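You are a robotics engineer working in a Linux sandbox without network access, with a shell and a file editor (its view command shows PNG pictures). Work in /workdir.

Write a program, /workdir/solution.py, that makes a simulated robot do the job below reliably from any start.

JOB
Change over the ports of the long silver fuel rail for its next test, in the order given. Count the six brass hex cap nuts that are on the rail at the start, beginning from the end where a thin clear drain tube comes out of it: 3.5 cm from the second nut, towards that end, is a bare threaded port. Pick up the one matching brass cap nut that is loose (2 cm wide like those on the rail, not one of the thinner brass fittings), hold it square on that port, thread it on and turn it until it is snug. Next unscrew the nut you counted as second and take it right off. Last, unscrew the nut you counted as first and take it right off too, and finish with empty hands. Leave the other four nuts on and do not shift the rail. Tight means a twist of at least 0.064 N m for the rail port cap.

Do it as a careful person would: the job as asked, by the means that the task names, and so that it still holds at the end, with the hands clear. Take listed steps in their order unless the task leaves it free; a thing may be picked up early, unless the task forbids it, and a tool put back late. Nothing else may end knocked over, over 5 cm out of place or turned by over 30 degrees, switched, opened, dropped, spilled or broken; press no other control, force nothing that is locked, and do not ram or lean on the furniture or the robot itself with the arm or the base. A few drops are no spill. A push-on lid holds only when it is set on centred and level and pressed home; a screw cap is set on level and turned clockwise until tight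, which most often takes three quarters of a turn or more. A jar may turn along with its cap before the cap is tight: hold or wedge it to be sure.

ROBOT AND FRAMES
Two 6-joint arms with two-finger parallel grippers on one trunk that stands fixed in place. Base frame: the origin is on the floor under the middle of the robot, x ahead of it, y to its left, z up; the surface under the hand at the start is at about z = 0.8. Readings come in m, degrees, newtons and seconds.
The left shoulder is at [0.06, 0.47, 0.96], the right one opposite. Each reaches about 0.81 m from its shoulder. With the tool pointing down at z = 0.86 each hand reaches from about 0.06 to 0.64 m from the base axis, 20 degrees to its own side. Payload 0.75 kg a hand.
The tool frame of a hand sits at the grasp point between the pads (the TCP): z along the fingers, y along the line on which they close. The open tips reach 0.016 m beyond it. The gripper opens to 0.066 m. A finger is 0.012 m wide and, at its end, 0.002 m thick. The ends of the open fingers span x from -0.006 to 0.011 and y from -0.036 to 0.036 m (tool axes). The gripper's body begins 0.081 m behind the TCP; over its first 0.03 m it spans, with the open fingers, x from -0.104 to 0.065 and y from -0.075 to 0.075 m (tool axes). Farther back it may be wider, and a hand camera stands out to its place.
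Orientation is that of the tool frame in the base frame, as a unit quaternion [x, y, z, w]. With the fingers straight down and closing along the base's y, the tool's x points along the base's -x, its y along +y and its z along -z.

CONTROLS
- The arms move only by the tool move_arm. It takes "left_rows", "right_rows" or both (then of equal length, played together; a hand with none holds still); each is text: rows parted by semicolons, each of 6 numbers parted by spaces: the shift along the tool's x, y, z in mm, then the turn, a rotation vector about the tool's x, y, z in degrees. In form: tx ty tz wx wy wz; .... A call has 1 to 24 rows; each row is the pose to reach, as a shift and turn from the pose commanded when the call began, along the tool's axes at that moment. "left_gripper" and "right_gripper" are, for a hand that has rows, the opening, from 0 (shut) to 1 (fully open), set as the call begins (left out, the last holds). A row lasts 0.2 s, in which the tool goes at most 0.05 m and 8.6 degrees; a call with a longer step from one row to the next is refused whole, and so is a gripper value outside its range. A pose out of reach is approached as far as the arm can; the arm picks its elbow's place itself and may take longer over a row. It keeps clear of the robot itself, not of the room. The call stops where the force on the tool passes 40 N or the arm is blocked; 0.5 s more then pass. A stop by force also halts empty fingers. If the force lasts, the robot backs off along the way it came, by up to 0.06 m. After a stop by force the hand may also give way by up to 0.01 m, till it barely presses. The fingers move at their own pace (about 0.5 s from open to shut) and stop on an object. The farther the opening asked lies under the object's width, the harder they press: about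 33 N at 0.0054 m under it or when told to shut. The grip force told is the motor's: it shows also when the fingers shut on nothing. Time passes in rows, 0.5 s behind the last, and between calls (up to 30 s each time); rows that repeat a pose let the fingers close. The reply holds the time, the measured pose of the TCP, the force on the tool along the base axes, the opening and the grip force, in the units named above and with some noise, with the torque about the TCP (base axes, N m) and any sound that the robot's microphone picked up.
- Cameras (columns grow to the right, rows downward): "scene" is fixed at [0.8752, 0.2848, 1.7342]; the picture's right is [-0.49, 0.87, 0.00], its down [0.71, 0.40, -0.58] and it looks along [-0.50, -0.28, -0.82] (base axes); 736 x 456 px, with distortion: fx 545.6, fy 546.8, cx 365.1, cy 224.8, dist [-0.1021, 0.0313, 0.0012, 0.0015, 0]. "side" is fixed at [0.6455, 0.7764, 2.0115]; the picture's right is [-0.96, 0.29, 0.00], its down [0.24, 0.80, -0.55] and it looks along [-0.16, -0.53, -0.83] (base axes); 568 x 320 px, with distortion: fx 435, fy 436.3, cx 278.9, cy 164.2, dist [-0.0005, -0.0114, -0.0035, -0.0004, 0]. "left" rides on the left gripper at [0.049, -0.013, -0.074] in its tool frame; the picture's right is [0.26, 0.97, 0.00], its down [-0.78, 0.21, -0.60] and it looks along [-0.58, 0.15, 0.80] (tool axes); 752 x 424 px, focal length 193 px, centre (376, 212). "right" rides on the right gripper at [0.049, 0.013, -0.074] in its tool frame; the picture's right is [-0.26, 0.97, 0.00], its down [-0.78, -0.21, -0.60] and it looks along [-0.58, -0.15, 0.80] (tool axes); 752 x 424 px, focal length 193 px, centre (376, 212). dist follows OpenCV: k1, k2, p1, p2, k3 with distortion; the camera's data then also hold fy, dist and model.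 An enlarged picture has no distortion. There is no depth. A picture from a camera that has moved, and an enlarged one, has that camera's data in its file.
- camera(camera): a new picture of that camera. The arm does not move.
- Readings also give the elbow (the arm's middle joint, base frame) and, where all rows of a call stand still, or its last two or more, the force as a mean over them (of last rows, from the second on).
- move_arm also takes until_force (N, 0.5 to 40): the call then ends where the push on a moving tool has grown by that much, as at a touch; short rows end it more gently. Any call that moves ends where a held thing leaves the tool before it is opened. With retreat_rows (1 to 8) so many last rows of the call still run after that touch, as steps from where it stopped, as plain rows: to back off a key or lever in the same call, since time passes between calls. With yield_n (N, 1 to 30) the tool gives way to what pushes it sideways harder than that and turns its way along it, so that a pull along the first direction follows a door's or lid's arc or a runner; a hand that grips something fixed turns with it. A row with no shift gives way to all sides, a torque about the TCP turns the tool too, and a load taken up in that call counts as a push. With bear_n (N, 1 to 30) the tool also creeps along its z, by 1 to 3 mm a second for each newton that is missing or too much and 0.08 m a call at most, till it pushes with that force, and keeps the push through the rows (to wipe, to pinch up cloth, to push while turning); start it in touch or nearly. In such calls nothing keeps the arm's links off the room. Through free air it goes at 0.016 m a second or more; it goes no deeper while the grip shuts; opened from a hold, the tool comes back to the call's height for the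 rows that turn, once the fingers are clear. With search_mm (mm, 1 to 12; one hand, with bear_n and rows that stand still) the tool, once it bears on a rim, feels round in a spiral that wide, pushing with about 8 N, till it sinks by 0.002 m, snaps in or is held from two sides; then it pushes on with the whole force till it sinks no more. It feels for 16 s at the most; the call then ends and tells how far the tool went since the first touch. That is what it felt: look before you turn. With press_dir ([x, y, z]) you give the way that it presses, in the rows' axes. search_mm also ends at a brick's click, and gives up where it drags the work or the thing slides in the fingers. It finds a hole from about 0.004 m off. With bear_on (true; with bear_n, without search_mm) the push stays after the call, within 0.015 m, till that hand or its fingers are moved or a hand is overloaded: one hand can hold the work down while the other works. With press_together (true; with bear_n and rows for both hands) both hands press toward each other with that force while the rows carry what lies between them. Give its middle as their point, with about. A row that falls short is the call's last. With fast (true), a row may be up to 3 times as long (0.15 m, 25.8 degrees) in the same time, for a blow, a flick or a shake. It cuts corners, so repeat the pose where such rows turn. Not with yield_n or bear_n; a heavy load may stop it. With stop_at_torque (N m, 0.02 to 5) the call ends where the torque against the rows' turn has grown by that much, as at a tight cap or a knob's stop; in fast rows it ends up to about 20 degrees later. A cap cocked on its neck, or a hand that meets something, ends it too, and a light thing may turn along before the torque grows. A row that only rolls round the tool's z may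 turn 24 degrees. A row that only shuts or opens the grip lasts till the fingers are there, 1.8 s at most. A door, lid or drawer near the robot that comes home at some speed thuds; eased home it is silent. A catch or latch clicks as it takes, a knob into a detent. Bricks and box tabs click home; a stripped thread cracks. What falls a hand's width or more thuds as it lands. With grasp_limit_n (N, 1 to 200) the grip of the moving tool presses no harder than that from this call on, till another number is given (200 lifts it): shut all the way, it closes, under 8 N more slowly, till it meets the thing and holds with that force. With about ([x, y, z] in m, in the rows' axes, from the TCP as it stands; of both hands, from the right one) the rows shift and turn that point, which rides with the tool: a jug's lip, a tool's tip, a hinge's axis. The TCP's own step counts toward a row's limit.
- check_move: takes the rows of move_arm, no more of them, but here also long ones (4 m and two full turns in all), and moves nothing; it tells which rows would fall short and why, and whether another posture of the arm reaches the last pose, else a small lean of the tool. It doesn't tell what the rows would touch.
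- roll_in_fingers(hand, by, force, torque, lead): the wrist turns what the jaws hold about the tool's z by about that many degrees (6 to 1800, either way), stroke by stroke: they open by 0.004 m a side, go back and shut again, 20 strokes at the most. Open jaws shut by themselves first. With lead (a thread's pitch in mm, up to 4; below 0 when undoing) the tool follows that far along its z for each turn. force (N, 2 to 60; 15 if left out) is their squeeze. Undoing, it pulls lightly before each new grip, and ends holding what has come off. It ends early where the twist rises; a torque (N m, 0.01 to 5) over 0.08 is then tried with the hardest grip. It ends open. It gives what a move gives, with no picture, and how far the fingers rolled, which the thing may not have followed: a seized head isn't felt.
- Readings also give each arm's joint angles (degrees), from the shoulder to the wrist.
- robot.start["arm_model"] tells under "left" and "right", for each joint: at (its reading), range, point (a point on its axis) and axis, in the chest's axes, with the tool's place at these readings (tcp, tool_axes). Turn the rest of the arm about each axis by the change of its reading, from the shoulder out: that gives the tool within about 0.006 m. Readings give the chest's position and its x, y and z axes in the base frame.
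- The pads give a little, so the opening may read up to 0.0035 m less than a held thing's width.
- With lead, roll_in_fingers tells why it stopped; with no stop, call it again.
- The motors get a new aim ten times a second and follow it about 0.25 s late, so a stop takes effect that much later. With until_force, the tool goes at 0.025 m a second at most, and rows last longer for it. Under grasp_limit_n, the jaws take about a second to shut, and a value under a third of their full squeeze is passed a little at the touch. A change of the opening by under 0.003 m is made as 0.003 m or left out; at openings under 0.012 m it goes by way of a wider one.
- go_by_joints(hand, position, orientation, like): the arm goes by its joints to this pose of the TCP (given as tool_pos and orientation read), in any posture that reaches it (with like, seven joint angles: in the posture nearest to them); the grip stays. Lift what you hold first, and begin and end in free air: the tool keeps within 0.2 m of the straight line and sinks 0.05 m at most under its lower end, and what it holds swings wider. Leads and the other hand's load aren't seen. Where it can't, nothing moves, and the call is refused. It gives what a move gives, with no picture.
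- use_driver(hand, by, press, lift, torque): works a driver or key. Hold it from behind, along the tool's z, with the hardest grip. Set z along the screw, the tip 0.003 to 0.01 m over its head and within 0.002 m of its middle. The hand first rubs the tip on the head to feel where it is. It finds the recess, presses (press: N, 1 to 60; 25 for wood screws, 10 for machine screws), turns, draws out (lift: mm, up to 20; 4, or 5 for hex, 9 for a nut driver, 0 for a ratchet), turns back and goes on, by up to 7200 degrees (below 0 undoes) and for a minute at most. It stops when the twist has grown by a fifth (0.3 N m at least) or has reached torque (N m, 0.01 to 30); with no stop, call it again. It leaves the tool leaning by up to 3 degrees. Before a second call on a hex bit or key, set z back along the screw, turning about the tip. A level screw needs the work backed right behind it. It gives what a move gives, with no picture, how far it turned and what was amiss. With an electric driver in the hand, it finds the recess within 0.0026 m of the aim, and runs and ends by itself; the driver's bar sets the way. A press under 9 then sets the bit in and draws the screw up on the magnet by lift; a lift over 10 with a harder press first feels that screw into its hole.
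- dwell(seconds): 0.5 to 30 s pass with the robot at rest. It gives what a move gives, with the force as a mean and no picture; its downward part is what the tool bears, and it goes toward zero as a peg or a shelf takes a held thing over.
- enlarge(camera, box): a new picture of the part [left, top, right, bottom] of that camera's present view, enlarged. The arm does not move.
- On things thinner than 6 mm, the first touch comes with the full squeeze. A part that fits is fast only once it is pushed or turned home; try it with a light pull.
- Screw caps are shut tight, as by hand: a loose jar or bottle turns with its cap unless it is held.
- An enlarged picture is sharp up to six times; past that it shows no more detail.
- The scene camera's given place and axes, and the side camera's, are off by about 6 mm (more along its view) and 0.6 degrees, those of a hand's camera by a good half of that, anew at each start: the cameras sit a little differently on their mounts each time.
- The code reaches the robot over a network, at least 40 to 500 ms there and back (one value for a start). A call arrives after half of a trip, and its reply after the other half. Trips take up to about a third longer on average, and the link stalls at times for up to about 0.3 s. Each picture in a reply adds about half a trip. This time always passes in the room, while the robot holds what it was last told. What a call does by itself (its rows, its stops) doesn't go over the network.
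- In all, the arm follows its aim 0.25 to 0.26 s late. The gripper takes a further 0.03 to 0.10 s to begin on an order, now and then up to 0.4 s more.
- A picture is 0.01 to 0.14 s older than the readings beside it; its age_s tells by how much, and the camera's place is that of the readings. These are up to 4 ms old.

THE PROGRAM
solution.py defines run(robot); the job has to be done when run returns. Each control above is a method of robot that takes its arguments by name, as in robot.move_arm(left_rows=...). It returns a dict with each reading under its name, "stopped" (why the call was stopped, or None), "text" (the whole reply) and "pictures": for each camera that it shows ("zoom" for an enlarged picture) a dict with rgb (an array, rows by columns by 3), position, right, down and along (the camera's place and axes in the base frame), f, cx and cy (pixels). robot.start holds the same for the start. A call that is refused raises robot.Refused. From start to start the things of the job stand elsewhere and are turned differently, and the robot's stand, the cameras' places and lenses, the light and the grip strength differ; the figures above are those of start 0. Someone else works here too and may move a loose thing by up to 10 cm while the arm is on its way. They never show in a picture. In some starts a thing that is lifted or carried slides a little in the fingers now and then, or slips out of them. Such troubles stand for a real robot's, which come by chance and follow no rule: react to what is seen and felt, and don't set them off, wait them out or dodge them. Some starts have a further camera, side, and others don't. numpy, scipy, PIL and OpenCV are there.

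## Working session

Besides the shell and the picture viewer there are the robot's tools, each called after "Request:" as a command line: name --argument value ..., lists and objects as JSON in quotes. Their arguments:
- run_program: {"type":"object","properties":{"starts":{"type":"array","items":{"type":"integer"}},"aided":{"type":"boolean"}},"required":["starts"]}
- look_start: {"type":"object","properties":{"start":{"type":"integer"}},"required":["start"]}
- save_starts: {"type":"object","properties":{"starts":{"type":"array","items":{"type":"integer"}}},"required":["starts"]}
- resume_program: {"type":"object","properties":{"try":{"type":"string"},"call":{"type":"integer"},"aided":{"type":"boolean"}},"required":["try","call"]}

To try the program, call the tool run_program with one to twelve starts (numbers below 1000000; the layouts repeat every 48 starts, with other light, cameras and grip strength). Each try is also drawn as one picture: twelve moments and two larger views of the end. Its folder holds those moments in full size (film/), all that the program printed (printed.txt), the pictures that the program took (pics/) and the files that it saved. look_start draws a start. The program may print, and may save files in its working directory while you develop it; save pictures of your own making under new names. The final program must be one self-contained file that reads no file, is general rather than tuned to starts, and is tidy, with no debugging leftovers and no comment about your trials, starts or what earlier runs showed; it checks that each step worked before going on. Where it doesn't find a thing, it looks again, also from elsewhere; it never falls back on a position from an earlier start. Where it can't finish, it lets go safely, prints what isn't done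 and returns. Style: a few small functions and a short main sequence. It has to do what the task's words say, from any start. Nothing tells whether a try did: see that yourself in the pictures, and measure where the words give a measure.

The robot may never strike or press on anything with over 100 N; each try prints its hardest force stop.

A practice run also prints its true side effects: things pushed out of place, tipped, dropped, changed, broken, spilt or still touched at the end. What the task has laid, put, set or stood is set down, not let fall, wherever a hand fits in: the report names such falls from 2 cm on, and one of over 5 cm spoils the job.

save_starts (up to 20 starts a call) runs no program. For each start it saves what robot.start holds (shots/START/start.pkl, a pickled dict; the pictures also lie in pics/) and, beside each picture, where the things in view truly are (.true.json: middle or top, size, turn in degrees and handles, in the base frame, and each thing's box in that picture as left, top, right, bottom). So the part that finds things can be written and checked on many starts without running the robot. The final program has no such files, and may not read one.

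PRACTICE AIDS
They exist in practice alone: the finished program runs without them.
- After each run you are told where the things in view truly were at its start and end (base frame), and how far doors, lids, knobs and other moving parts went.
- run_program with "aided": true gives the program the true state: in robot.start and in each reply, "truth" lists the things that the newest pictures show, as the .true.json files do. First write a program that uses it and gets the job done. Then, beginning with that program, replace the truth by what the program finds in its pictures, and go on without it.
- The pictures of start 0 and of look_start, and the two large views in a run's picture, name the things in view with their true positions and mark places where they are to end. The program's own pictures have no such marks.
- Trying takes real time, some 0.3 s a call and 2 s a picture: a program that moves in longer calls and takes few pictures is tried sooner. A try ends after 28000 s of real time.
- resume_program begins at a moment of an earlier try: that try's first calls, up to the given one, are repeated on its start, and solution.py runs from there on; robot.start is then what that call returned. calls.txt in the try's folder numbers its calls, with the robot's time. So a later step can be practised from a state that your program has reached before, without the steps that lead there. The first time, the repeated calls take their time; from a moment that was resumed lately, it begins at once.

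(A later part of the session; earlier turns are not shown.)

```bash
cd /workdir; cat src/a_geom.py src/b_fit.py src/c_hand.py
```

```text
"""Change over the fuel rail's ports: cap the bare port, then take off the second and first nuts."""
from contextlib import suppress
from itertools import permutations, product

import cv2
import numpy as np
from scipy.ndimage import binary_propagation
from scipy.spatial.transform import Rotation

MM = 0.001
UP = np.array([0.0, 0.0, 1.0])


class Unfinished(Exception):
    """A step could not be done."""


# ---------------------------------------------------------------- geometry

def unit(v):
    return v / np.linalg.norm(v, axis=-1, keepdims=True)


def spin(vector):
    """Rotation matrix of a rotation vector in degrees."""
    return cv2.Rodrigues(np.radians(np.asarray(vector, float)))[0]


def turn_of(rot):
    """Rotation vector, in degrees, of a rotation matrix."""
    return Rotation.from_matrix(rot[:3, :3]).as_rotvec(degrees=True)


def swing(a, b):
    """The least rotation that takes direction a to direction b."""
    axis = np.cross(a, b)
    return spin(unit(axis + 1e-12) * np.degrees(np.arctan2(np.linalg.norm(axis), a @ b)))


def frame(rot=np.eye(3), pos=(0, 0, 0)):
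    pose = np.eye(4)
    pose[:3, :3], pose[:3, 3] = rot, pos
    return pose


def inverse(pose):
    return np.linalg.inv(pose)


def apply(pose, points):
    return np.asarray(points) @ pose[:3, :3].T + pose[:3, 3]


def about(rot, point):
    return frame(rot, point - rot @ point)


def raised(pose, height):
    return frame(pos=height * UP) @ pose


def stands(pose):
    return bool(pose[2, 2] > 0.7)


def heading(v):
    return np.degrees(np.arctan2(v[1], v[0]))


def wrap(angle, period=360):
    return (angle + period / 2) % period - period / 2


def angle_between(a, b):
    return np.degrees(np.arccos(np.clip(unit(a) @ unit(b), -1, 1)))


class View:
    """A picture without distortion, and the pose of its camera."""

    def __init__(self, rgb, lens, pose):
        self.rgb, self.lens, self.pose, self.eye = rgb, lens, pose, pose[:3, 3]

    @classmethod
    def of(cls, pic):
        lens = np.array([[pic["f"], 0, pic["cx"]], [0, pic.get("fy", pic["f"]), pic["cy"]], [0, 0, 1]])
        rgb = np.ascontiguousarray(pic["rgb"], np.uint8)
        if pic.get("dist") is not None:
            rgb = cv2.undistort(rgb, lens, np.array(pic["dist"], float))
        axes = spin(turn_of(np.array([pic["right"], pic["down"], pic["along"]]).T))
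        return cls(rgb, lens, frame(axes, pic["position"]))

    def moved(self, motion):
        return View(self.rgb, self.lens, motion @ self.pose)

    def pixels(self, points):
        p = apply(inverse(self.pose), points) @ self.lens.T
        return p[..., :2] / np.maximum(p[..., 2:], 1e-6)

    def rays(self, pixels):
        p = np.insert(np.asarray(pixels, float), 2, 1, axis=-1)
        return unit(p @ inverse(self.lens).T @ self.pose[:3, :3].T)

    def at_height(self, pixels, z):
        ray = self.rays(pixels)
        return self.eye + ray * (z - self.eye[2]) / np.minimum(ray[..., 2:], -1e-3)

    def aimed(self, point, half, grain):
        """The view turned to a point: `half` m to each side, `grain` m to the pixel."""
        n = int(half / grain)
        f = np.linalg.norm(point - self.eye) / grain
        lens = np.array([[f, 0, n], [0, f, n], [0, 0, 1]])
        rot = swing(self.pose[:3, 2], point - self.eye) @ self.pose[:3, :3]
        soft = cv2.GaussianBlur(self.rgb, (0, 0), max(0.3, 0.4 * self.lens[0, 0] / f))
        warp = lens @ rot.T @ self.pose[:3, :3] @ inverse(self.lens)
        rgb = cv2.warpPerspective(soft, warp, (2 * n + 1, 2 * n + 1), borderMode=cv2.BORDER_REPLICATE)
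        return View(rgb, lens, frame(rot, self.eye))


# ---------------------------------------------------------------- shapes (mm) and their fitting
# An edge is an array of rows: a point on it and the edge's direction there.

def ring(radius, z, n):
    a = np.arange(n) * 2 * np.pi / n
    return np.c_[radius * np.cos(a), radius * np.sin(a), np.full(n, z), -np.sin(a), np.cos(a), 0 * a]


def line(a, b, n):
    step = np.subtract(b, a)
    return np.c_[a + step * (np.arange(n)[:, None] + 0.5) / n, np.tile(unit(step), (n, 1))]


def outline(eye, low, high, n):
    """Both outlines of a cone between two (radius, z) circles."""
    slope = (high[0] - low[0]) / (high[1] - low[1])
    side = np.arccos(np.clip((low[0] + slope * (eye[2] - low[1])) / np.hypot(*eye[:2]), -1, 1))
    return np.vstack([line(*[[r * np.cos(a), r * np.sin(a), z] for r, z in (low, high)], n)
                      for a in np.arctan2(eye[1], eye[0]) + np.array([-side, side])])


def in_profile(p, heights, radii):
    return np.hypot(p[..., 0], p[..., 1]) < np.interp(p[..., 2] + 0.1, heights, radii, 0, 0) - 0.15


class Nut:
    """Hex cap nut; the origin is under its middle, and x points out of a flat."""
    middle = np.array([0, 0, 12]) * MM
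    yaws = range(0, 60, 10)
    flats = np.array([spin(60 * k * UP)[0] for k in range(6)])
    fallen = [spin(yaw * UP) @ spin([0, tipped, 0]) for tipped, yaw in product((90, 116), range(0, 360, 20))]

    @staticmethod
    def edges(eye):
        flat = [line([8.5, 4.9, 1], [8.5, 4.9, 12.1], 14)]
        flat += [line([8.5, y, corner], [8.5, 0, centre], 6)
                 for y in (-4.9, 4.9) for corner, centre in ((1, 0.25), (12.1, 12.85))]
        flats = [np.vstack(flat) @ np.kron(np.eye(2), spin(60 * k * UP)) for k in range(6)]
        return np.vstack(flats + [
            ring(2.1, 22, 24), ring(4.05, 21.5, 36), ring(4.05, 18.9, 36), ring(5.6, 18.5, 48),
            ring(7.95, 13.1, 48), ring(6.8, 0, 48), outline(eye, (4.05, 18.9), (4.05, 21.5), 3),
            outline(eye, (7.95, 13.1), (7.25, 16.1), 3), outline(eye, (7.25, 16.1), (5.6, 18.5), 3)])

    @staticmethod
    def inside(p):
        return ((p @ Nut.flats.T).max(-1) < 8.4) & in_profile(
            p, [0, 1, 12.1, 13.1, 16.1, 18.5, 18.9, 21.5, 22], [8.5, 9.8, 9.8, 7.95, 7.25, 5.6, 4.05, 4.05, 2.1])


class Port:
    """Bare threaded port; the origin is where a seated nut has its own."""
    middle = np.array([0, 0, 4]) * MM
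    yaws = [0]

    @staticmethod
    def edges(eye):
        return np.vstack([ring(3.42, 9.7, 36), ring(5.83, 9.7, 48), ring(6.54, -4.6, 48),
                          ring(9.48, -5.2, 60), outline(eye, (6.54, -4.6), (6.54, 8.85), 16)])

    @staticmethod
    def inside(p):
        return in_profile(p, [-13, -5.2, -4.6, 8.85, 9.7], [10.5, 9.48, 6.54, 6.54, 5.83])


class Fingers:
    """The two fingertips at a given opening, in the tool frame."""
    middle = np.array([3, 0, 8]) * MM
    yaws = [0]

    def __init__(self, width):
        self.half = width / MM / 2

    def edges(self, eye):
        y = self.half
        one = np.vstack([line([8.7, y, 16], [-1.15, y, 15.85], 16),
                         line([-1.15, y, 15.85], [-10.1, y + 2.4, -9.15], 24),
                         line([8.7, y + 1.65, 16], [12.6, y + 10.5, -4], 24)])
        return np.vstack([one, one * [1, -1, 1, 1, -1, 1]])

    def inside(self, p):
        x, y, back = p[..., 0], np.abs(p[..., 1]) - self.half, 16 - p[..., 2]
        return ((back > 0.2) & (x > -0.9 - 0.358 * back) & (x < 8.5 + 0.195 * back)
                & (y > 0.2 + 0.096 * back) & (y < 1.4 + 0.443 * back))


def seen_edges(view, shape, pose, screens=()):
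    """The shape's edges that neither it nor the screens, (shape, pose) pairs, hide."""
    edges = shape.edges(apply(inverse(pose), view.eye) / MM)
    points = apply(pose, edges[:, :3] * MM)
    sight = points[:, None] + unit(view.eye - points)[:, None] * np.geomspace(0.5, 50, 30)[:, None] * MM
    clear = np.ones(len(edges), bool)
    for solid, place in [(shape, pose), *screens]:
        clear &= ~solid.inside(apply(inverse(place), sight) / MM).any(1)
    return edges[clear]


def drawn(view, edges, pose):
    """Pixels of edge points, and the edges' normals in the picture."""
    at = view.pixels(apply(pose, edges[:, :3] * MM))
    along = view.pixels(apply(pose, (edges[:, :3] + 0.01 * edges[:, 3:]) * MM)) - at
    return at, unit(along[:, ::-1] * [1, -1] + 1e-12)


def sample(image, at):
    return cv2.remap(image, at.astype(np.float32), None, cv2.INTER_LINEAR)


def peaks(image, floor=-1):
    """Pixels of the local maxima above a floor, the highest first."""
    found = np.argwhere((image == cv2.dilate(image, np.ones((7, 7)))) & (image > floor))
    return found[np.argsort(-image[tuple(found.T)]), ::-1]


def edge_field(rgb, blur):
    """Per pixel: the gradient's doubled direction (two numbers, 1 long on a clear edge) and strength."""
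    soft = cv2.GaussianBlur(np.sqrt(rgb.astype(np.float32)), (0, 0), blur)
    gx, gy = cv2.Sobel(soft, -1, 1, 0), cv2.Sobel(soft, -1, 0, 1)
    power = (gx * gx + gy * gy).sum(2)
    scale = power + max(1.0, 3 * np.percentile(power, 40))
    return np.dstack([(gx * gx - gy * gy).sum(2) / scale, (2 * gx * gy).sum(2) / scale, np.sqrt(power)])


def doubled(normals):
    return np.c_[normals[:, 0] ** 2 - normals[:, 1] ** 2, 2 * normals.prod(1)]


def rough_poses(view, shape, guess, reach, screens, size):
    """The poses within reach of the guess whose edges agree best with the picture."""
    grain, middle = 0.3 * MM, apply(guess, shape.middle)
    near = view.aimed(middle, size + reach, grain)
    field = cv2.GaussianBlur(edge_field(near.rgb, 0.7)[..., :2], (0, 0), 0.9)
    n, centre = int(size / grain), near.lens[0, 2]
    away = unit(middle - view.eye)
    found = []
    for yaw in shape.yaws:
        turned = guess @ frame(spin(yaw * UP))
        edges = seen_edges(near, shape, turned, screens if reach < 6 * MM else ())
        for depth in np.linspace(-reach, reach, 1 + 2 * int(reach / (4 * MM) + 1)):
            pose = frame(pos=depth * away) @ turned
            at, normals = drawn(near, edges, pose)
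            at = np.clip(np.rint(at - centre + n).astype(int), 0, 2 * n)
            pattern = np.zeros((2 * n + 1, 2 * n + 1, 2), np.float32)
            np.add.at(pattern, (at[:, 1], at[:, 0]), doubled(normals))
            agreement = cv2.matchTemplate(field, pattern, cv2.TM_CCORR) / max(len(edges), 1)
            for x, y in peaks(agreement)[:3]:
                there = view.eye + near.rays([x + n, y + n]) * (np.linalg.norm(middle - view.eye) + depth)
                found.append((agreement[y, x], frame(pos=there - middle) @ turned))
    return [pose for _, pose in sorted(found, key=lambda item: -item[0])[:12 if shape is Port else 6]]


def refined(view, field, shape, pose, screens, give):
    """Pull the shape's edges onto the picture's; returns the agreement (up to 1) and the pose."""
    start = pose
    per_mm = view.lens[0, 0] * MM / np.linalg.norm(apply(pose, shape.middle) - view.eye)
    stiffness = np.array([0.02] * 3 + [1 / give] * 2 + [0.02 if shape is Nut else 1 / give])
    for count, span in enumerate([0.9, 0.8, 0.6, 0.5, 0.4, 0.3, 0.25, 0.2, 0.2, 0.2]):
        if count % 4 == 0:
            edges = seen_edges(view, shape, pose, screens)
        if len(edges) < 30:
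            return 0.0, pose
        span = max(span * per_mm, 1.5)
        at, normals = drawn(view, edges, pose)
        steps = np.linspace(-span, span, 31)
        got = sample(field, at[:, None] + normals[:, None] * steps[:, None])
        match = np.maximum((got[..., :2] * doubled(normals)[:, None]).sum(2), 0) ** 2
        best = (match * np.sqrt(got[..., 2]) * np.exp(-0.4 * (steps / span) ** 2)).argmax(1)
        trust = match[np.arange(len(best)), best] * (best % 30 > 0)

        def nudged(d):
            return pose @ frame(pos=d[:3] * MM) @ about(spin(d[3:]), shape.middle)

        slope = np.array([((view.pixels(apply(nudged(d), edges[:, :3] * MM)) - at) * normals).sum(1)
                          for d in 0.01 * np.eye(6)]).T / 0.01
        drift, move = np.r_[0, 0, 0, turn_of(inverse(start) @ pose)], np.zeros(6)
        for _ in range(4):
            weight = np.sqrt(trust / (1 + (3 * (steps[best] - slope @ move) / span) ** 2))
            move = np.linalg.lstsq(np.vstack([slope * weight[:, None], np.diag(stiffness)]),
                                   np.r_[steps[best] * weight, -stiffness * drift], rcond=None)[0]
        pose = nudged(move)
    at, normals = drawn(view, edges, pose)
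    return float((sample(field, at[None])[0, :, :2] * doubled(normals)).sum(1).mean()), pose


def best_of(fits):
    return max(fits, key=lambda f: f[0])


def fit(view, shape, guess, reach, screens=(), give=5.0, size=17 * MM):
    """Find a shape within `reach` m and some `give` degrees of a guess: (agreement, pose)."""
    field = edge_field(view.rgb, 1.0)
    fits = [refined(view, field, shape, pose, screens, give)
            for pose in [guess, *rough_poses(view, shape, guess, reach, screens, size)]]
    farthest = 2.3 * reach + 0.03 * np.linalg.norm(guess[:3, 3] - view.eye)
    return best_of([(0.0, guess)] + [f for f in fits if np.linalg.norm((f[1] - guess)[:3, 3]) < farthest])


# ---------------------------------------------------------------- one arm

FULL_OPEN = 66 * MM
OPEN = 25 * MM
PAD = np.array([2, 0, 13]) * MM
TRAVEL = 1.0
BEND = 20   # with a straighter elbow, the joints' friction reads as a force near the arm's limit


def tool_axes(azimuth, lean):
    """Fingers down, then leaning their tips out towards the azimuth."""
    return spin(azimuth * UP) @ spin([0, -lean, 0]) @ np.diag([-1.0, 1.0, -1.0])


def azimuth_of(tool):
    return heading(tool[:3, 1]) - 90


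def blend(a, b, t):
    return frame(spin(turn_of(b @ inverse(a)) * t) @ a[:3, :3], a[:3, 3] + (b - a)[:3, 3] * t)


def between(a, b, step, turn=7):
    n = int(max(np.linalg.norm((b - a)[:3, 3]) / step, np.linalg.norm(turn_of(b @ inverse(a))) / turn)) + 1
    return [blend(a, b, t) for t in np.arange(1, n + 1) / n]


class Chain:
    """Kinematics of one arm, from the robot's own model. Angles are in degrees."""

    def __init__(self, start, side):
        model = start["arm_model"][side]
        chest = frame(np.transpose(start["chest axes"]), start["chest position"])
        used = np.linalg.norm(model["axis"], axis=1) > 0.5
        self.rest, self.range = np.array(model["at"])[used], np.array(model["range"])[used]
        self.points = apply(chest, model["point"])[used]
        self.axes = unit(np.array(model["axis"])[used] @ chest[:3, :3].T)
        tool = chest @ frame(np.transpose(model["tool_axes"]), model["tcp"])
        self.tool = frame(spin(turn_of(tool)), tool[:3, 3])
        self.shoulder, elbow, wrist = self.points[[1, 2, 4]]
        self.span = np.linalg.norm(elbow - self.shoulder) + np.linalg.norm(wrist - elbow)
        self.wrist = apply(inverse(self.tool), wrist)
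        self.range[2, 0] = self.rest[2] - angle_between(elbow - self.shoulder, wrist - elbow) + 4

    def links(self, angles):
        moved = [frame()]
        for axis, point, angle in zip(self.axes, self.points, angles - self.rest):
            moved.append(moved[-1] @ about(spin(axis * angle), point))
        return moved

    def pose(self, angles):
        return self.links(angles)[-1] @ self.tool

    def within(self, goal, bend):
        """The goal, drawn in until both long links lie `bend` off the line from shoulder to wrist."""
        out = apply(goal, self.wrist) - self.shoulder
        return frame(pos=unit(out) * min(self.span * np.cos(np.radians(bend)) - np.linalg.norm(out), 0)) @ goal

    def solve(self, goal, angles):
        goal = self.within(goal, 4)
        for _ in range(25):
            links = self.links(angles)
            pose = links[-1] @ self.tool
            error = np.r_[(goal - pose)[:3, 3], np.radians(turn_of(goal @ inverse(pose)))]
            if np.linalg.norm(error) < 2e-5:
                break
            axes = np.array([link[:3, :3] @ axis for link, axis in zip(links, self.axes)])
            levers = [pose[:3, 3] - apply(link, point) for link, point in zip(links, self.points)]
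            slope = np.c_[np.cross(axes, levers), axes]
            step = np.degrees(np.linalg.solve(slope @ slope.T + 1e-5 * np.eye(6), slope @ error))
            angles = np.clip(angles + step / max(1, np.abs(step).max() / 20), *self.range.T)
        return angles

    def posture(self, goal):
        """The joint angles for a goal with the elbow up and the forearm rolled least."""
        out, way = heading(apply(goal, self.wrist) - self.shoulder), np.sign(self.axes[0, 2])
        return self.solve(goal, np.array([way * out, 10, 90, 0, 70, way * wrap(out - azimuth_of(goal))]))

    def reaches(self, pose, least_bend):
        """Whether a pose leaves the elbow and the wrist bent and the shoulder off its stop."""
        out = apply(pose, self.wrist) - self.shoulder
        bend = np.degrees(np.arccos(min(np.linalg.norm(out) / self.span, 1)))
        slope = angle_between(out, UP)
        down, aside, _ = pose[:3, 2] @ spin(heading(out) * UP) @ spin([0, slope + bend, 0])
        return (np.hypot(*out[:2]) > 0.2 and bend > least_bend and slope - bend < 76
                and (down > 0.2 or abs(aside) > 0.35))

    def friction(self, pose):
        """How far each joint's aim must lead the joint to move it: one way, and the other way."""
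        wrist, tip = np.linalg.norm((apply(pose, [self.wrist, [0, 0, 0]]) - self.shoulder)[:, :2], axis=1)
        return ([-0.16, -0.2 - 3.7 * wrist - tip, -0.9, -0.15, -0.1, -0.15], [0.16, -0.4, -0.3, 0.15, 0.15, 0.15])


class Hand:
    """One arm with its gripper and camera. What it sees is told in the frame of its own readings."""

    def __init__(self, robot, side):
        self.robot, self.side, self.tilt = robot, side, np.eye(3)
        self.held = None   # the pose, in the tool's frame, of a loose nut in the fingers
        self.chain = Chain(robot.start, side)
        self.note(robot.start)
        self.camera = View.of(robot.start["pictures"][side])
        self.mount = inverse(self.pose) @ self.camera.pose
        self.home = frame(tool_axes(0, 0), self.chain.shoulder + [0.29, 0, 0.09])
        self.jump(self.home)
        self.calibrate()

    def note(self, reply):
        self.reply, self.width = reply, reply[self.side + "_width"]
        self.pose = frame(self.tilt @ Rotation.from_quat(reply[self.side + "_orientation"]).as_matrix(),
                          reply[self.side + "_tool_pos"])

    def as_read(self, pose):
        return frame(self.tilt.T @ pose[:3, :3], pose[:3, 3])

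    def level(self, resting):
        """Correct the tool's tilt by a thing at rest, if it stands upright; returns that thing's pose."""
        righting = about(swing(resting[:3, 2] if stands(resting) else UP, UP), self.pose[:3, 3])
        self.tilt, self.pose = righting[:3, :3] @ self.tilt, righting @ self.pose
        return righting @ resting

    def take_stock(self, aim):
        """Start the reckoning of the joints afresh from the readings and the pose last commanded."""
        self.angles = self.chain.solve(self.as_read(self.pose), np.delete(self.reply[self.side + "_joint angles"], 2))
        self.lead = np.clip(self.chain.solve(aim, self.angles) - self.angles, *self.chain.friction(aim))
        self.aim, self.slack = aim, np.zeros(3)

    def jump(self, goal):
        """Go by the joints through free air, as near to the goal as is easily reached."""
        goal = self.chain.within(self.as_read(goal), BEND)
        like = self.chain.posture(goal)
        try:
            self.note(self.robot.go_by_joints(hand=self.side, position=goal[:3, 3].tolist(),
                                              orientation=Rotation.from_matrix(goal[:3, :3]).as_quat().tolist(),
                                              like=np.insert(like, 2, 0).tolist()))
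            self.aim = goal
        except self.robot.Refused:
            aims = [self.aim]
            for angles in np.linspace(self.angles + self.lead, like, 9)[1:]:
                aims += between(aims[-1], self.chain.pose(angles), 30 * MM)
            self.command(aims[1:])
        self.take_stock(self.aim)

    def command(self, aims, width=None, **options):
        if width is not None:
            options[self.side + "_gripper"] = min(width / FULL_OPEN, 1.0)
        for first in range(0, len(aims), 24):
            batch = aims[first:first + 24]
            rows = [np.r_[row[:3, 3] / MM, turn_of(row)] for row in inverse(self.aim) @ np.array(batch)]
            options[self.side + "_rows"] = ";".join(" ".join(f"{v:.3f}" for v in row) for row in rows)
            self.note(self.robot.move_arm(**options))
            self.aim = batch[-1]
            if self.reply["stopped"]:
                self.take_stock(self.as_read(self.pose))
                self.aim = self.chain.pose(self.angles + self.lead)
                return

    def follow(self, path, **options):
        """Take the tool along a path from where it is, each joint's aim leading it by its friction."""
        meant, aims = self.chain.pose(self.angles), [self.aim]
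        for pose in path:
            pose = frame((meant @ inverse(self.pose) @ pose)[:3, :3], (meant - self.pose + pose)[:3, 3])
            step = self.chain.solve(pose, self.angles) - self.angles
            self.angles = self.angles + step
            self.lead = np.clip(self.lead + 15 * step, *self.chain.friction(pose))
            aims += between(aims[-1], self.chain.pose(self.angles + self.lead), 49 * MM, 8.5)
        self.command(aims[1:], **options)

    def go(self, goal, step=15 * MM, **options):
        if np.linalg.norm(turn_of(goal @ inverse(self.pose))) < 1.2:
            goal = frame(self.pose[:3, :3], goal[:3, 3])
        self.follow(between(self.pose, goal, step), **options)

    def shift(self, by, step=8 * MM):
        self.go(frame(pos=by) @ self.pose, step)

    def strain(self):
        """How far the tool is held back from where it is meant to be."""
        return (self.chain.pose(self.angles) - self.pose)[:3, 3] - self.slack

    def tare(self):
        """Take it that nothing holds the tool back now."""
        self.slack = self.slack + self.strain()

    def relax(self):
        """Draw the aim back by the strain: the tool stays where it is and stops pressing."""
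        self.angles = self.chain.solve(frame(pos=-self.strain()) @ self.chain.pose(self.angles), self.angles)
        self.command(between(self.aim, self.chain.pose(self.angles + self.lead), 20 * MM))

    def travel(self, goal):
        """Rise to the height for travel, and go over the goal."""
        if self.pose[2, 3] < TRAVEL - 20 * MM:
            self.go(self.chain.within(raised(self.pose, TRAVEL - self.pose[2, 3]), BEND), 25 * MM)
        self.jump(raised(goal, max(TRAVEL - goal[2, 3], 0)))

    def grip(self, width, force=200):
        self.command([self.aim], width, grasp_limit_n=force)

    def let_go(self):
        """Open the fingers and draw them up off the nut."""
        self.grip(OPEN)
        self.held = None
        self.shift(35 * MM * UP)

    def standing(self, place, azimuth):
        """The tool's pose that stands the held nut on a place, as upright as the gripper's body allows."""
        tool = inverse(self.held)
        excess = max(angle_between(-tool[:3, 2], UP) - 57, 0)
        return frame(spin((azimuth - azimuth_of(tool)) * UP) @ spin(excess * tool[:3, 1]), place) @ tool

    def holds(self):
        return 13 * MM < self.width < 22 * MM

    def look(self, point, half):
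        """An enlarged view of `half` m around a point."""
        wide = View(self.camera.rgb, self.camera.lens, self.pose @ self.mount)
        view = enlarged(self.robot, self.side, wide, point, half)
        return View(view.rgb, view.lens, wide.pose)

    def see(self, guess, reach, shape=Nut, screens=(), give=5, view=None):
        """The pose of a nut, or another shape, within reach of a guess."""
        view = view or self.look(apply(guess, shape.middle), reach + 18 * MM)
        score, pose = fit(view, shape, guess, reach, [(Fingers(self.width), self.pose), *screens], give)
        if score < 0.45:
            raise Unfinished(f"the {self.side} hand lost sight of the {shape.__name__.lower()}")
        return pose

    def see_held(self, view=None):
        """Look at the nut in the fingers, and note how it sits there now."""
        if not self.holds():
            self.held = None
            raise Unfinished("the nut slipped out of the fingers")
        view = view or self.look(apply(self.pose @ self.held, Nut.middle), 28 * MM)
        for tilt in (0, 12, -12, 24, -24):
            with suppress(Unfinished):
                nut = self.see(self.pose @ about(spin([0, tilt, 0]), PAD) @ self.held, 8 * MM, view=view)
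                self.held = inverse(self.pose) @ nut
                return nut
        raise Unfinished("the nut is not to be seen in the fingers")

    def calibrate(self):
        """Find where the camera sits from the look of the open fingers."""
        self.grip(FULL_OPEN)
        fingers = Fingers(self.width)
        view = self.look(apply(self.pose, fingers.middle), 42 * MM)
        score, pose = fit(view, fingers, self.pose, 10 * MM, give=0.3, size=50 * MM)
        if score > 0.45:
            self.mount = inverse(pose) @ view.pose


def enlarged(robot, camera, wide, point, half):
    size = np.array(wide.rgb.shape[1::-1])
    depth = apply(inverse(wide.pose), point)[2]
    extent = size / 2 * np.clip(2 * half * wide.lens[0, 0] / depth / size[1], 1 / 6, 0.95)
    at = np.clip(wide.pixels(point), extent, size - extent)
    reply = robot.enlarge(camera=camera, box=[int(v) for v in np.r_[at - extent, at + extent]])
    return View.of(reply["pictures"]["zoom"])
```

```bash
cd /workdir; cat src/d_rail.py src/e_find.py
```

```text
# ---------------------------------------------------------------- the rail, and how to get at it

TABLE = 0.8
NUTS = np.array([0, 181.7, 330.2, 366.3, 443.3, 479.5])   # mm along the rail, away from the drain end
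PORT = NUTS[1] - 35
SEAT = 68                                                 # mm from the table up to a seated nut
RIM = 9.6                                                 # mm from a seated nut up to its port's rim
THREAD = 710                                              # degrees from seated to free, about
ABOVE = 24 * MM
LEANS = (0, 10, 20, 25, 30, 35, 40, 45, 50, 55)


def brass_spots(view):
    """Pixels of small patches that are yellower than their surroundings, the clearest first."""
    light = np.log(view.rgb + np.float32(25))
    tint = np.clip(128 + 100 * (light - light[..., 2:]), 0, 255)
    red, green, _ = cv2.split(cv2.GaussianBlur(tint - cv2.medianBlur(tint.astype(np.uint8), 31), (0, 0), 1.6))
    return peaks(np.minimum(red, 2 * green) - 2 * np.maximum(green - red, 0), 10)[:40]


def nut_row(view, nuts):
    """The rail's frame from the spacing of its nuts in a view, or None."""
    spots = view.at_height(brass_spots(view), TABLE + (SEAT + 16) * MM)
    best, found = 0.73 * len(nuts), None
    for a, b in permutations(spots, 2):
        for first, last in product(nuts[:-4], nuts[-4:]):
            if abs(np.linalg.norm(b - a) / MM / (last - first) - 1) < 0.05:
                row = a + (b - a) * (np.array(nuts)[:, None] - first) / (last - first)
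                count = np.exp(-(np.linalg.norm(row[:, None] - spots, axis=2).min(1) / (8 * MM)) ** 2).sum()
                if count > best:
                    origin = row[-5] - unit(b - a) * nuts[-5] * MM
                    best, found = count, frame(spin(heading(b - a) * UP), [*origin[:2], TABLE])
    return found


class Rail:
    """The rail on its holder. Its frame is on the table under the first nut, with x along the rail."""
    # Room that the hands keep out of (mm): x from, x to, y from, y to, height.
    ROOM = np.array([[-150, 575, -20, 20, 62], [-150, -50, -26, 44, 74], [-210, -45, 0, 330, 62],
                     [-20, 460, -78, 0, 45], [130, 325, -190, -20, 68], [124, 188, -192, -126, 96],
                     [237, 301, -192, -126, 96], [255, 285, -209, -180, 62]])

    def __init__(self, pose):
        self.pose, self.nuts = pose, set(NUTS)
        self.turned = dict.fromkeys([PORT, *NUTS], 0.0)   # degrees anticlockwise, so far

    def seat(self, along):
        return self.pose @ frame(pos=np.array([along, 0, SEAT]) * MM)

    def move(self, along, nut):
        """Shift the frame so that a seat lies where its nut was seen."""
        self.pose = frame(pos=(nut - self.seat(along))[:3, 3]) @ self.pose

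    def tops(self):
        return apply(self.pose, np.array([[along, 0, SEAT + 16] for along in self.nuts]) * MM)

    def hides(self, point, eye):
        """Whether the line of sight to a point runs through a nut on the rail."""
        return np.linalg.norm(np.cross(self.tops() - point, unit(eye - point)), axis=1).min() < 9 * MM

    def touches(self, points, spare=None):
        """Whether any of the points is in the rail's room, leaving out the nut at `spare`."""
        p = apply(inverse(self.pose), points)[:, None] / MM
        boxed = (p[..., :2] > self.ROOM[:, [0, 2]]).all(2) & (p < self.ROOM[:, [1, 3, 4]]).all(2)
        others = [[along, 0, SEAT] for along in (PORT, *NUTS) if along != spare]
        return (boxed.any() or in_profile(p - [-36, 0, SEAT], [-10, 13], [9, 9]).any()
                or in_profile(p - others, [-10, 13.5, 15, 19, 23.5], [11, 11, 9, 7.5, 5]).any())


def gripper_hull():
    """Points on the half-open fingers and on the gripper's body, in the tool frame."""
    back, x, y, side = np.reshape(np.meshgrid(np.arange(0, 73, 3), np.linspace(0, 1, 4),
                                              np.linspace(0, 1, 4), [-1, 1]), (4, -1))
    fingers = np.c_[-1.2 - 0.36 * back + x * (9.9 + 0.55 * back),
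                    side * (8.5 + 0.1 * back + y * (OPEN / MM / 2 - 6.8 + 0.35 * back)), 16 - back]
    body = list(product(np.linspace(-104, 25, 9), np.linspace(-75, 75, 11), [-81, -111]))
    camera = [[x, y, z] for x, z in ((40, -75), (53, -67), (65, -81), (55, -97)) for y in (-25, -8, 8, 25)]
    return np.vstack([fingers, body, camera]) * MM


HULL = gripper_hull()


def grasp(nut, azimuth, lean):
    """The pose of a tool that holds a nut's hexagon between its fingertips, leaning from the nut's axis."""
    upright = frame(swing(UP, nut[:3, 2]), nut[:3, 3])
    height, pad = 7 + 6.2 * np.sin(np.radians(lean)) * nut[2, 2], PAD + [lean / 30 * MM, 0, 0]
    return upright @ frame(tool_axes(azimuth, lean), height * MM * UP) @ frame(pos=-pad)


def across_flats(nut, azimuth):
    """The nearest azimuth at which the fingers face two flats, or the sides of a nut that lies."""
    square, period = (heading(nut[:3, 0]) + 30, 60) if stands(nut) else (heading(nut[:3, 2]), 180)
    return azimuth - wrap(azimuth - square, period)


def can_hold(hand, rail, pose, spare=None, bend=BEND):
    return (all(hand.chain.reaches(hand.as_read(raised(pose, height)), bend) for height in (0, ABOVE))
            and pose[2, 2] < 0 and not rail.touches(apply(pose, HULL), spare))


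def free_arc(hand, rail, along, lean, bend):
    """The ends of the longest run of azimuths from which a hand can hold a nut on the rail."""
    nut, runs = rail.seat(along), [[]]
    for azimuth in heading(nut[:3, 3] - hand.chain.shoulder) + np.arange(-66, 67, 3):
        if can_hold(hand, rail, grasp(nut, azimuth, lean), along, bend):
            runs[-1].append(azimuth)
        else:
            runs.append([])
    run = max(runs, key=len) or [0]
    return run[0], run[-1]


def stances(hands, rail, along):
    """The hands, leans and arcs for turning a nut on the rail; long strokes with little lean come first."""
    for bend in (BEND, BEND - 3, BEND - 10):
        found = [(hand, lean, free_arc(hand, rail, along, lean, bend)) for hand in hands for lean in LEANS]
        found = [stance for stance in found if np.ptp(stance[2]) > 25]
        if found:
            return sorted(found, key=lambda s: s[1] - np.interp(np.ptp(s[2]), [0, 66, 120, 126], [0, 130, 135, 150]))
    raise Unfinished("no hand can turn the nut where the rail stands")

# ---------------------------------------------------------------- finding things

FIXED = ("scene", "side")
# Hand poses (m ahead, m aside, lean) whose views past the fingers overlap and cover the bench.
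LOOKOUTS = [(0.3, 0.1, 20), (0.38, 0.1, 20), (0.46, 0.1, 20), (0.33, 0.1, 0), (0.33, 0.4, 15)]


def clear_for(hand, hands):
    """Send every other hand home."""
    for other in hands:
        if other is not hand and np.linalg.norm((other.pose - other.home)[:3, 3]) > 0.05:
            other.travel(other.home)


def picture(robot, camera):
    return View.of(robot.camera(camera=camera)["pictures"][camera])


def overviews(hands):
    """Fresh views of the bench: from the fixed cameras, then from the hands held out over it."""
    robot = hands[0].robot
    for camera in FIXED:
        if camera in robot.start["pictures"]:
            yield camera, picture(robot, camera)
    for hand, (ahead, aside, lean) in product(hands, LOOKOUTS):
        clear_for(hand, hands)
        if hand.held is None:
            hand.grip(FULL_OPEN)
        hand.travel(frame(tool_axes(0, lean), [ahead, np.copysign(aside, hand.home[1, 3]), TRAVEL + 0.06]))
        yield hand.side, picture(robot, hand.side)


def find_rail(hands):
    for _, view in overviews(hands):
        for roll in (0, 2, -2, 4, -4):
            pose = nut_row(view.moved(about(spin([roll, 0, 0]), view.eye)), NUTS)
            if pose is not None:
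                return Rail(pose)
    raise Unfinished("the rail was not found")


def registered(view, rail):
    """The motion that brings a view's rail onto the known one. Where the rail is partly hidden,
    it is the small shift that brings the most brass spots onto its nuts."""
    seen, tops = nut_row(view, sorted(rail.nuts)), rail.tops()
    if seen is not None and np.abs(seen - rail.pose).max() < 0.1:
        return rail.pose @ inverse(seen)
    shifts = np.vstack([np.zeros(3), *(tops[:, None] - view.at_height(brass_spots(view), tops[0, 2]))])
    shifts = shifts[np.linalg.norm(shifts, axis=1) < 50 * MM]
    alike = np.exp(-(np.linalg.norm(shifts[:, None] - shifts, axis=2) / (8 * MM)) ** 2)
    return frame(pos=np.average(shifts, 0, alike[alike.sum(1).argmax()]))


def glimpse_cap(hands, rail, ruled_out):
    """From afar, the pose of the cap nut that stands loose on the table, or else lies there."""
    port, others = rail.seat(PORT)[:3, 3], []
    clear_for(None, hands)
    for camera, view in overviews(hands):
        shift = registered(view, rail)
        view = view.moved(shift)
        spots = [p for p in view.at_height(brass_spots(view), TABLE + 13 * MM) if not rail.hides(p, view.eye)
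                 and any(np.linalg.norm(p - hand.chain.shoulder) < 0.72 for hand in hands)
                 and all(np.linalg.norm(p - place) > 25 * MM for place in ruled_out)]
        for place in sorted(spots, key=lambda p: np.linalg.norm(p - port))[:8]:
            zoom = enlarged(hands[0].robot, camera, view, place, 30 * MM).moved(shift)
            score, nut = resting_nut(zoom, place, np.eye(3))
            if score > (0.43 if camera in FIXED else 0.5):
                return nut
            others.append((zoom, place))
    for zoom, place in others[:40]:
        score, nut = best_of(resting_nut(zoom, place, axes) for axes in Nut.fallen)
        if score > 0.6:
            return nut
    raise Unfinished("the loose cap nut was not found")


def resting_nut(view, place, axes):
    """How well a nut that rests with these axes near a place on the table agrees with a view, and its pose."""
    height, give = (TABLE + 12 * MM, 1) if stands(axes) else (TABLE + 8.5 * MM, 8)
    score, nut = fit(view, Nut, frame(axes, np.r_[place[:2], height] - axes @ Nut.middle), 12 * MM, give=give)
    middle = apply(nut, Nut.middle)
    return score, frame(pos=view.at_height(view.pixels(middle), height) - middle) @ nut


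def hover(hand, nut, azimuth, lean):
    """Go high over a nut, to where the camera sees it past the fingers."""
    pose = grasp(nut, azimuth, max(lean, 15)) @ frame(pos=[-25 * MM, 0, 0])
    hand.travel(pose @ frame(pos=(TRAVEL - pose[2, 3]) / pose[2, 2] * UP))


def spot(hand, guess):
    """From high above, find the nut nearest to a guess."""
    middle = apply(guess, Nut.middle)
    view = hand.look(middle, 65 * MM).aimed(middle, 65 * MM, 2 * MM)
    offsets = view.at_height(brass_spots(view), middle[2]) - middle
    for offset in sorted(offsets, key=np.linalg.norm)[:3]:
        with suppress(Unfinished):
            return hand.level(hand.see(frame(pos=offset) @ guess, 14 * MM))
    raise Unfinished(f"the {hand.side} hand does not see the nut")


def find_cap(hands, rail):
    """The pose of the loose cap nut, as the nearest hand sees it from above."""
    ruled_out = []
    while len(ruled_out) < 6:
        cap = glimpse_cap(hands, rail, ruled_out)
        hand = min(hands, key=lambda h: np.linalg.norm(cap[:3, 3] - h.chain.shoulder))
        out = (cap[:3, 3] - hand.chain.shoulder)[:2]
        clear_for(hand, hands)
        hover(hand, frame(pos=cap[:3, 3]), heading(out), np.interp(np.linalg.norm(out), [0.55, 0.72], [15, 35]))
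        with suppress(Unfinished):
            return spot(hand, cap)
        print("The loose cap nut is not where it seemed to be; looking again.")
        ruled_out.append(apply(cap, Nut.middle))
    raise Unfinished("the loose cap nut was not found")


def sight_rail(hand, rail, along):
    """Move the rail's frame to where this hand sees one of its nuts. The port and the second nut
    lie close together, so each is told from the other by the side on which it has a neighbour;
    this also notes which of the two are bare."""
    nut = spot(hand, rail.seat(along))
    if along == NUTS[0]:
        return rail.move(along, nut)
    twin = PORT + NUTS[1] - along
    for (seen, other), shape in product([(along, twin), (twin, along)], (Nut, Port)):
        with suppress(Unfinished):
            hand.see(frame(pos=(nut - rail.seat(seen))[:3, 3]) @ rail.seat(other), 9 * MM, shape)
            rail.nuts = rail.nuts - {other} | {seen, other if shape is Nut else seen}
            return rail.move(seen, nut)
    raise Unfinished("the port and the second nut were not told apart")


def survey(hands, rail, along):
    """Let the hand best placed for a nut on the rail sight it from above; returns that hand."""
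    hand, lean, arc = stances(hands, rail, along)[0]
    clear_for(hand, hands)
    hand.grip(OPEN)
    hover(hand, rail.seat(along), np.mean(arc), lean)
    sight_rail(hand, rail, along)
    return hand


def bare_mat(view, near, least):
    """The places where a view shows the light mat with nothing on it, the roomy and near ones first."""
    grain = 3 * MM
    grid = np.dstack(np.meshgrid(np.arange(0.1, 0.85, grain), np.arange(-0.7, 0.7, grain), TABLE))
    light = cv2.GaussianBlur(np.log(sample(view.rgb, view.pixels(grid)).min(2) + np.float32(10)), (0, 0), 1)
    shade, even = np.percentile(light, 98) - light, cv2.morphologyEx(light, cv2.MORPH_GRADIENT, None) < 0.1
    bare = binary_propagation(even & (shade < 0.27), mask=even & (shade < 0.5))
    room = cv2.distanceTransform(np.pad(bare, 1).astype(np.uint8), cv2.DIST_L2, 5)[1:-1:5, 1:-1:5] * grain
    places, room = grid[::5, ::5][room > least], room[room > least]
    return places[np.argsort(np.linalg.norm(places - near, axis=1) - 6 * np.minimum(room, 55 * MM))]


def free_place(hand, rail, near):
    """The pose in which a hand can stand its nut on bare mat, as near to a point as may be."""
    places = (place for room in (30 * MM, 20 * MM) for _, view in overviews([hand])
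              for place in bare_mat(view.moved(registered(view, rail)), near, room))
    for place in places:
        for aside in (0, 35, -35):
            goal = hand.standing(place, heading(place - hand.chain.shoulder) + aside)
            if can_hold(hand, rail, goal):
                return goal
    raise Unfinished("there is no free place for the nut")
```

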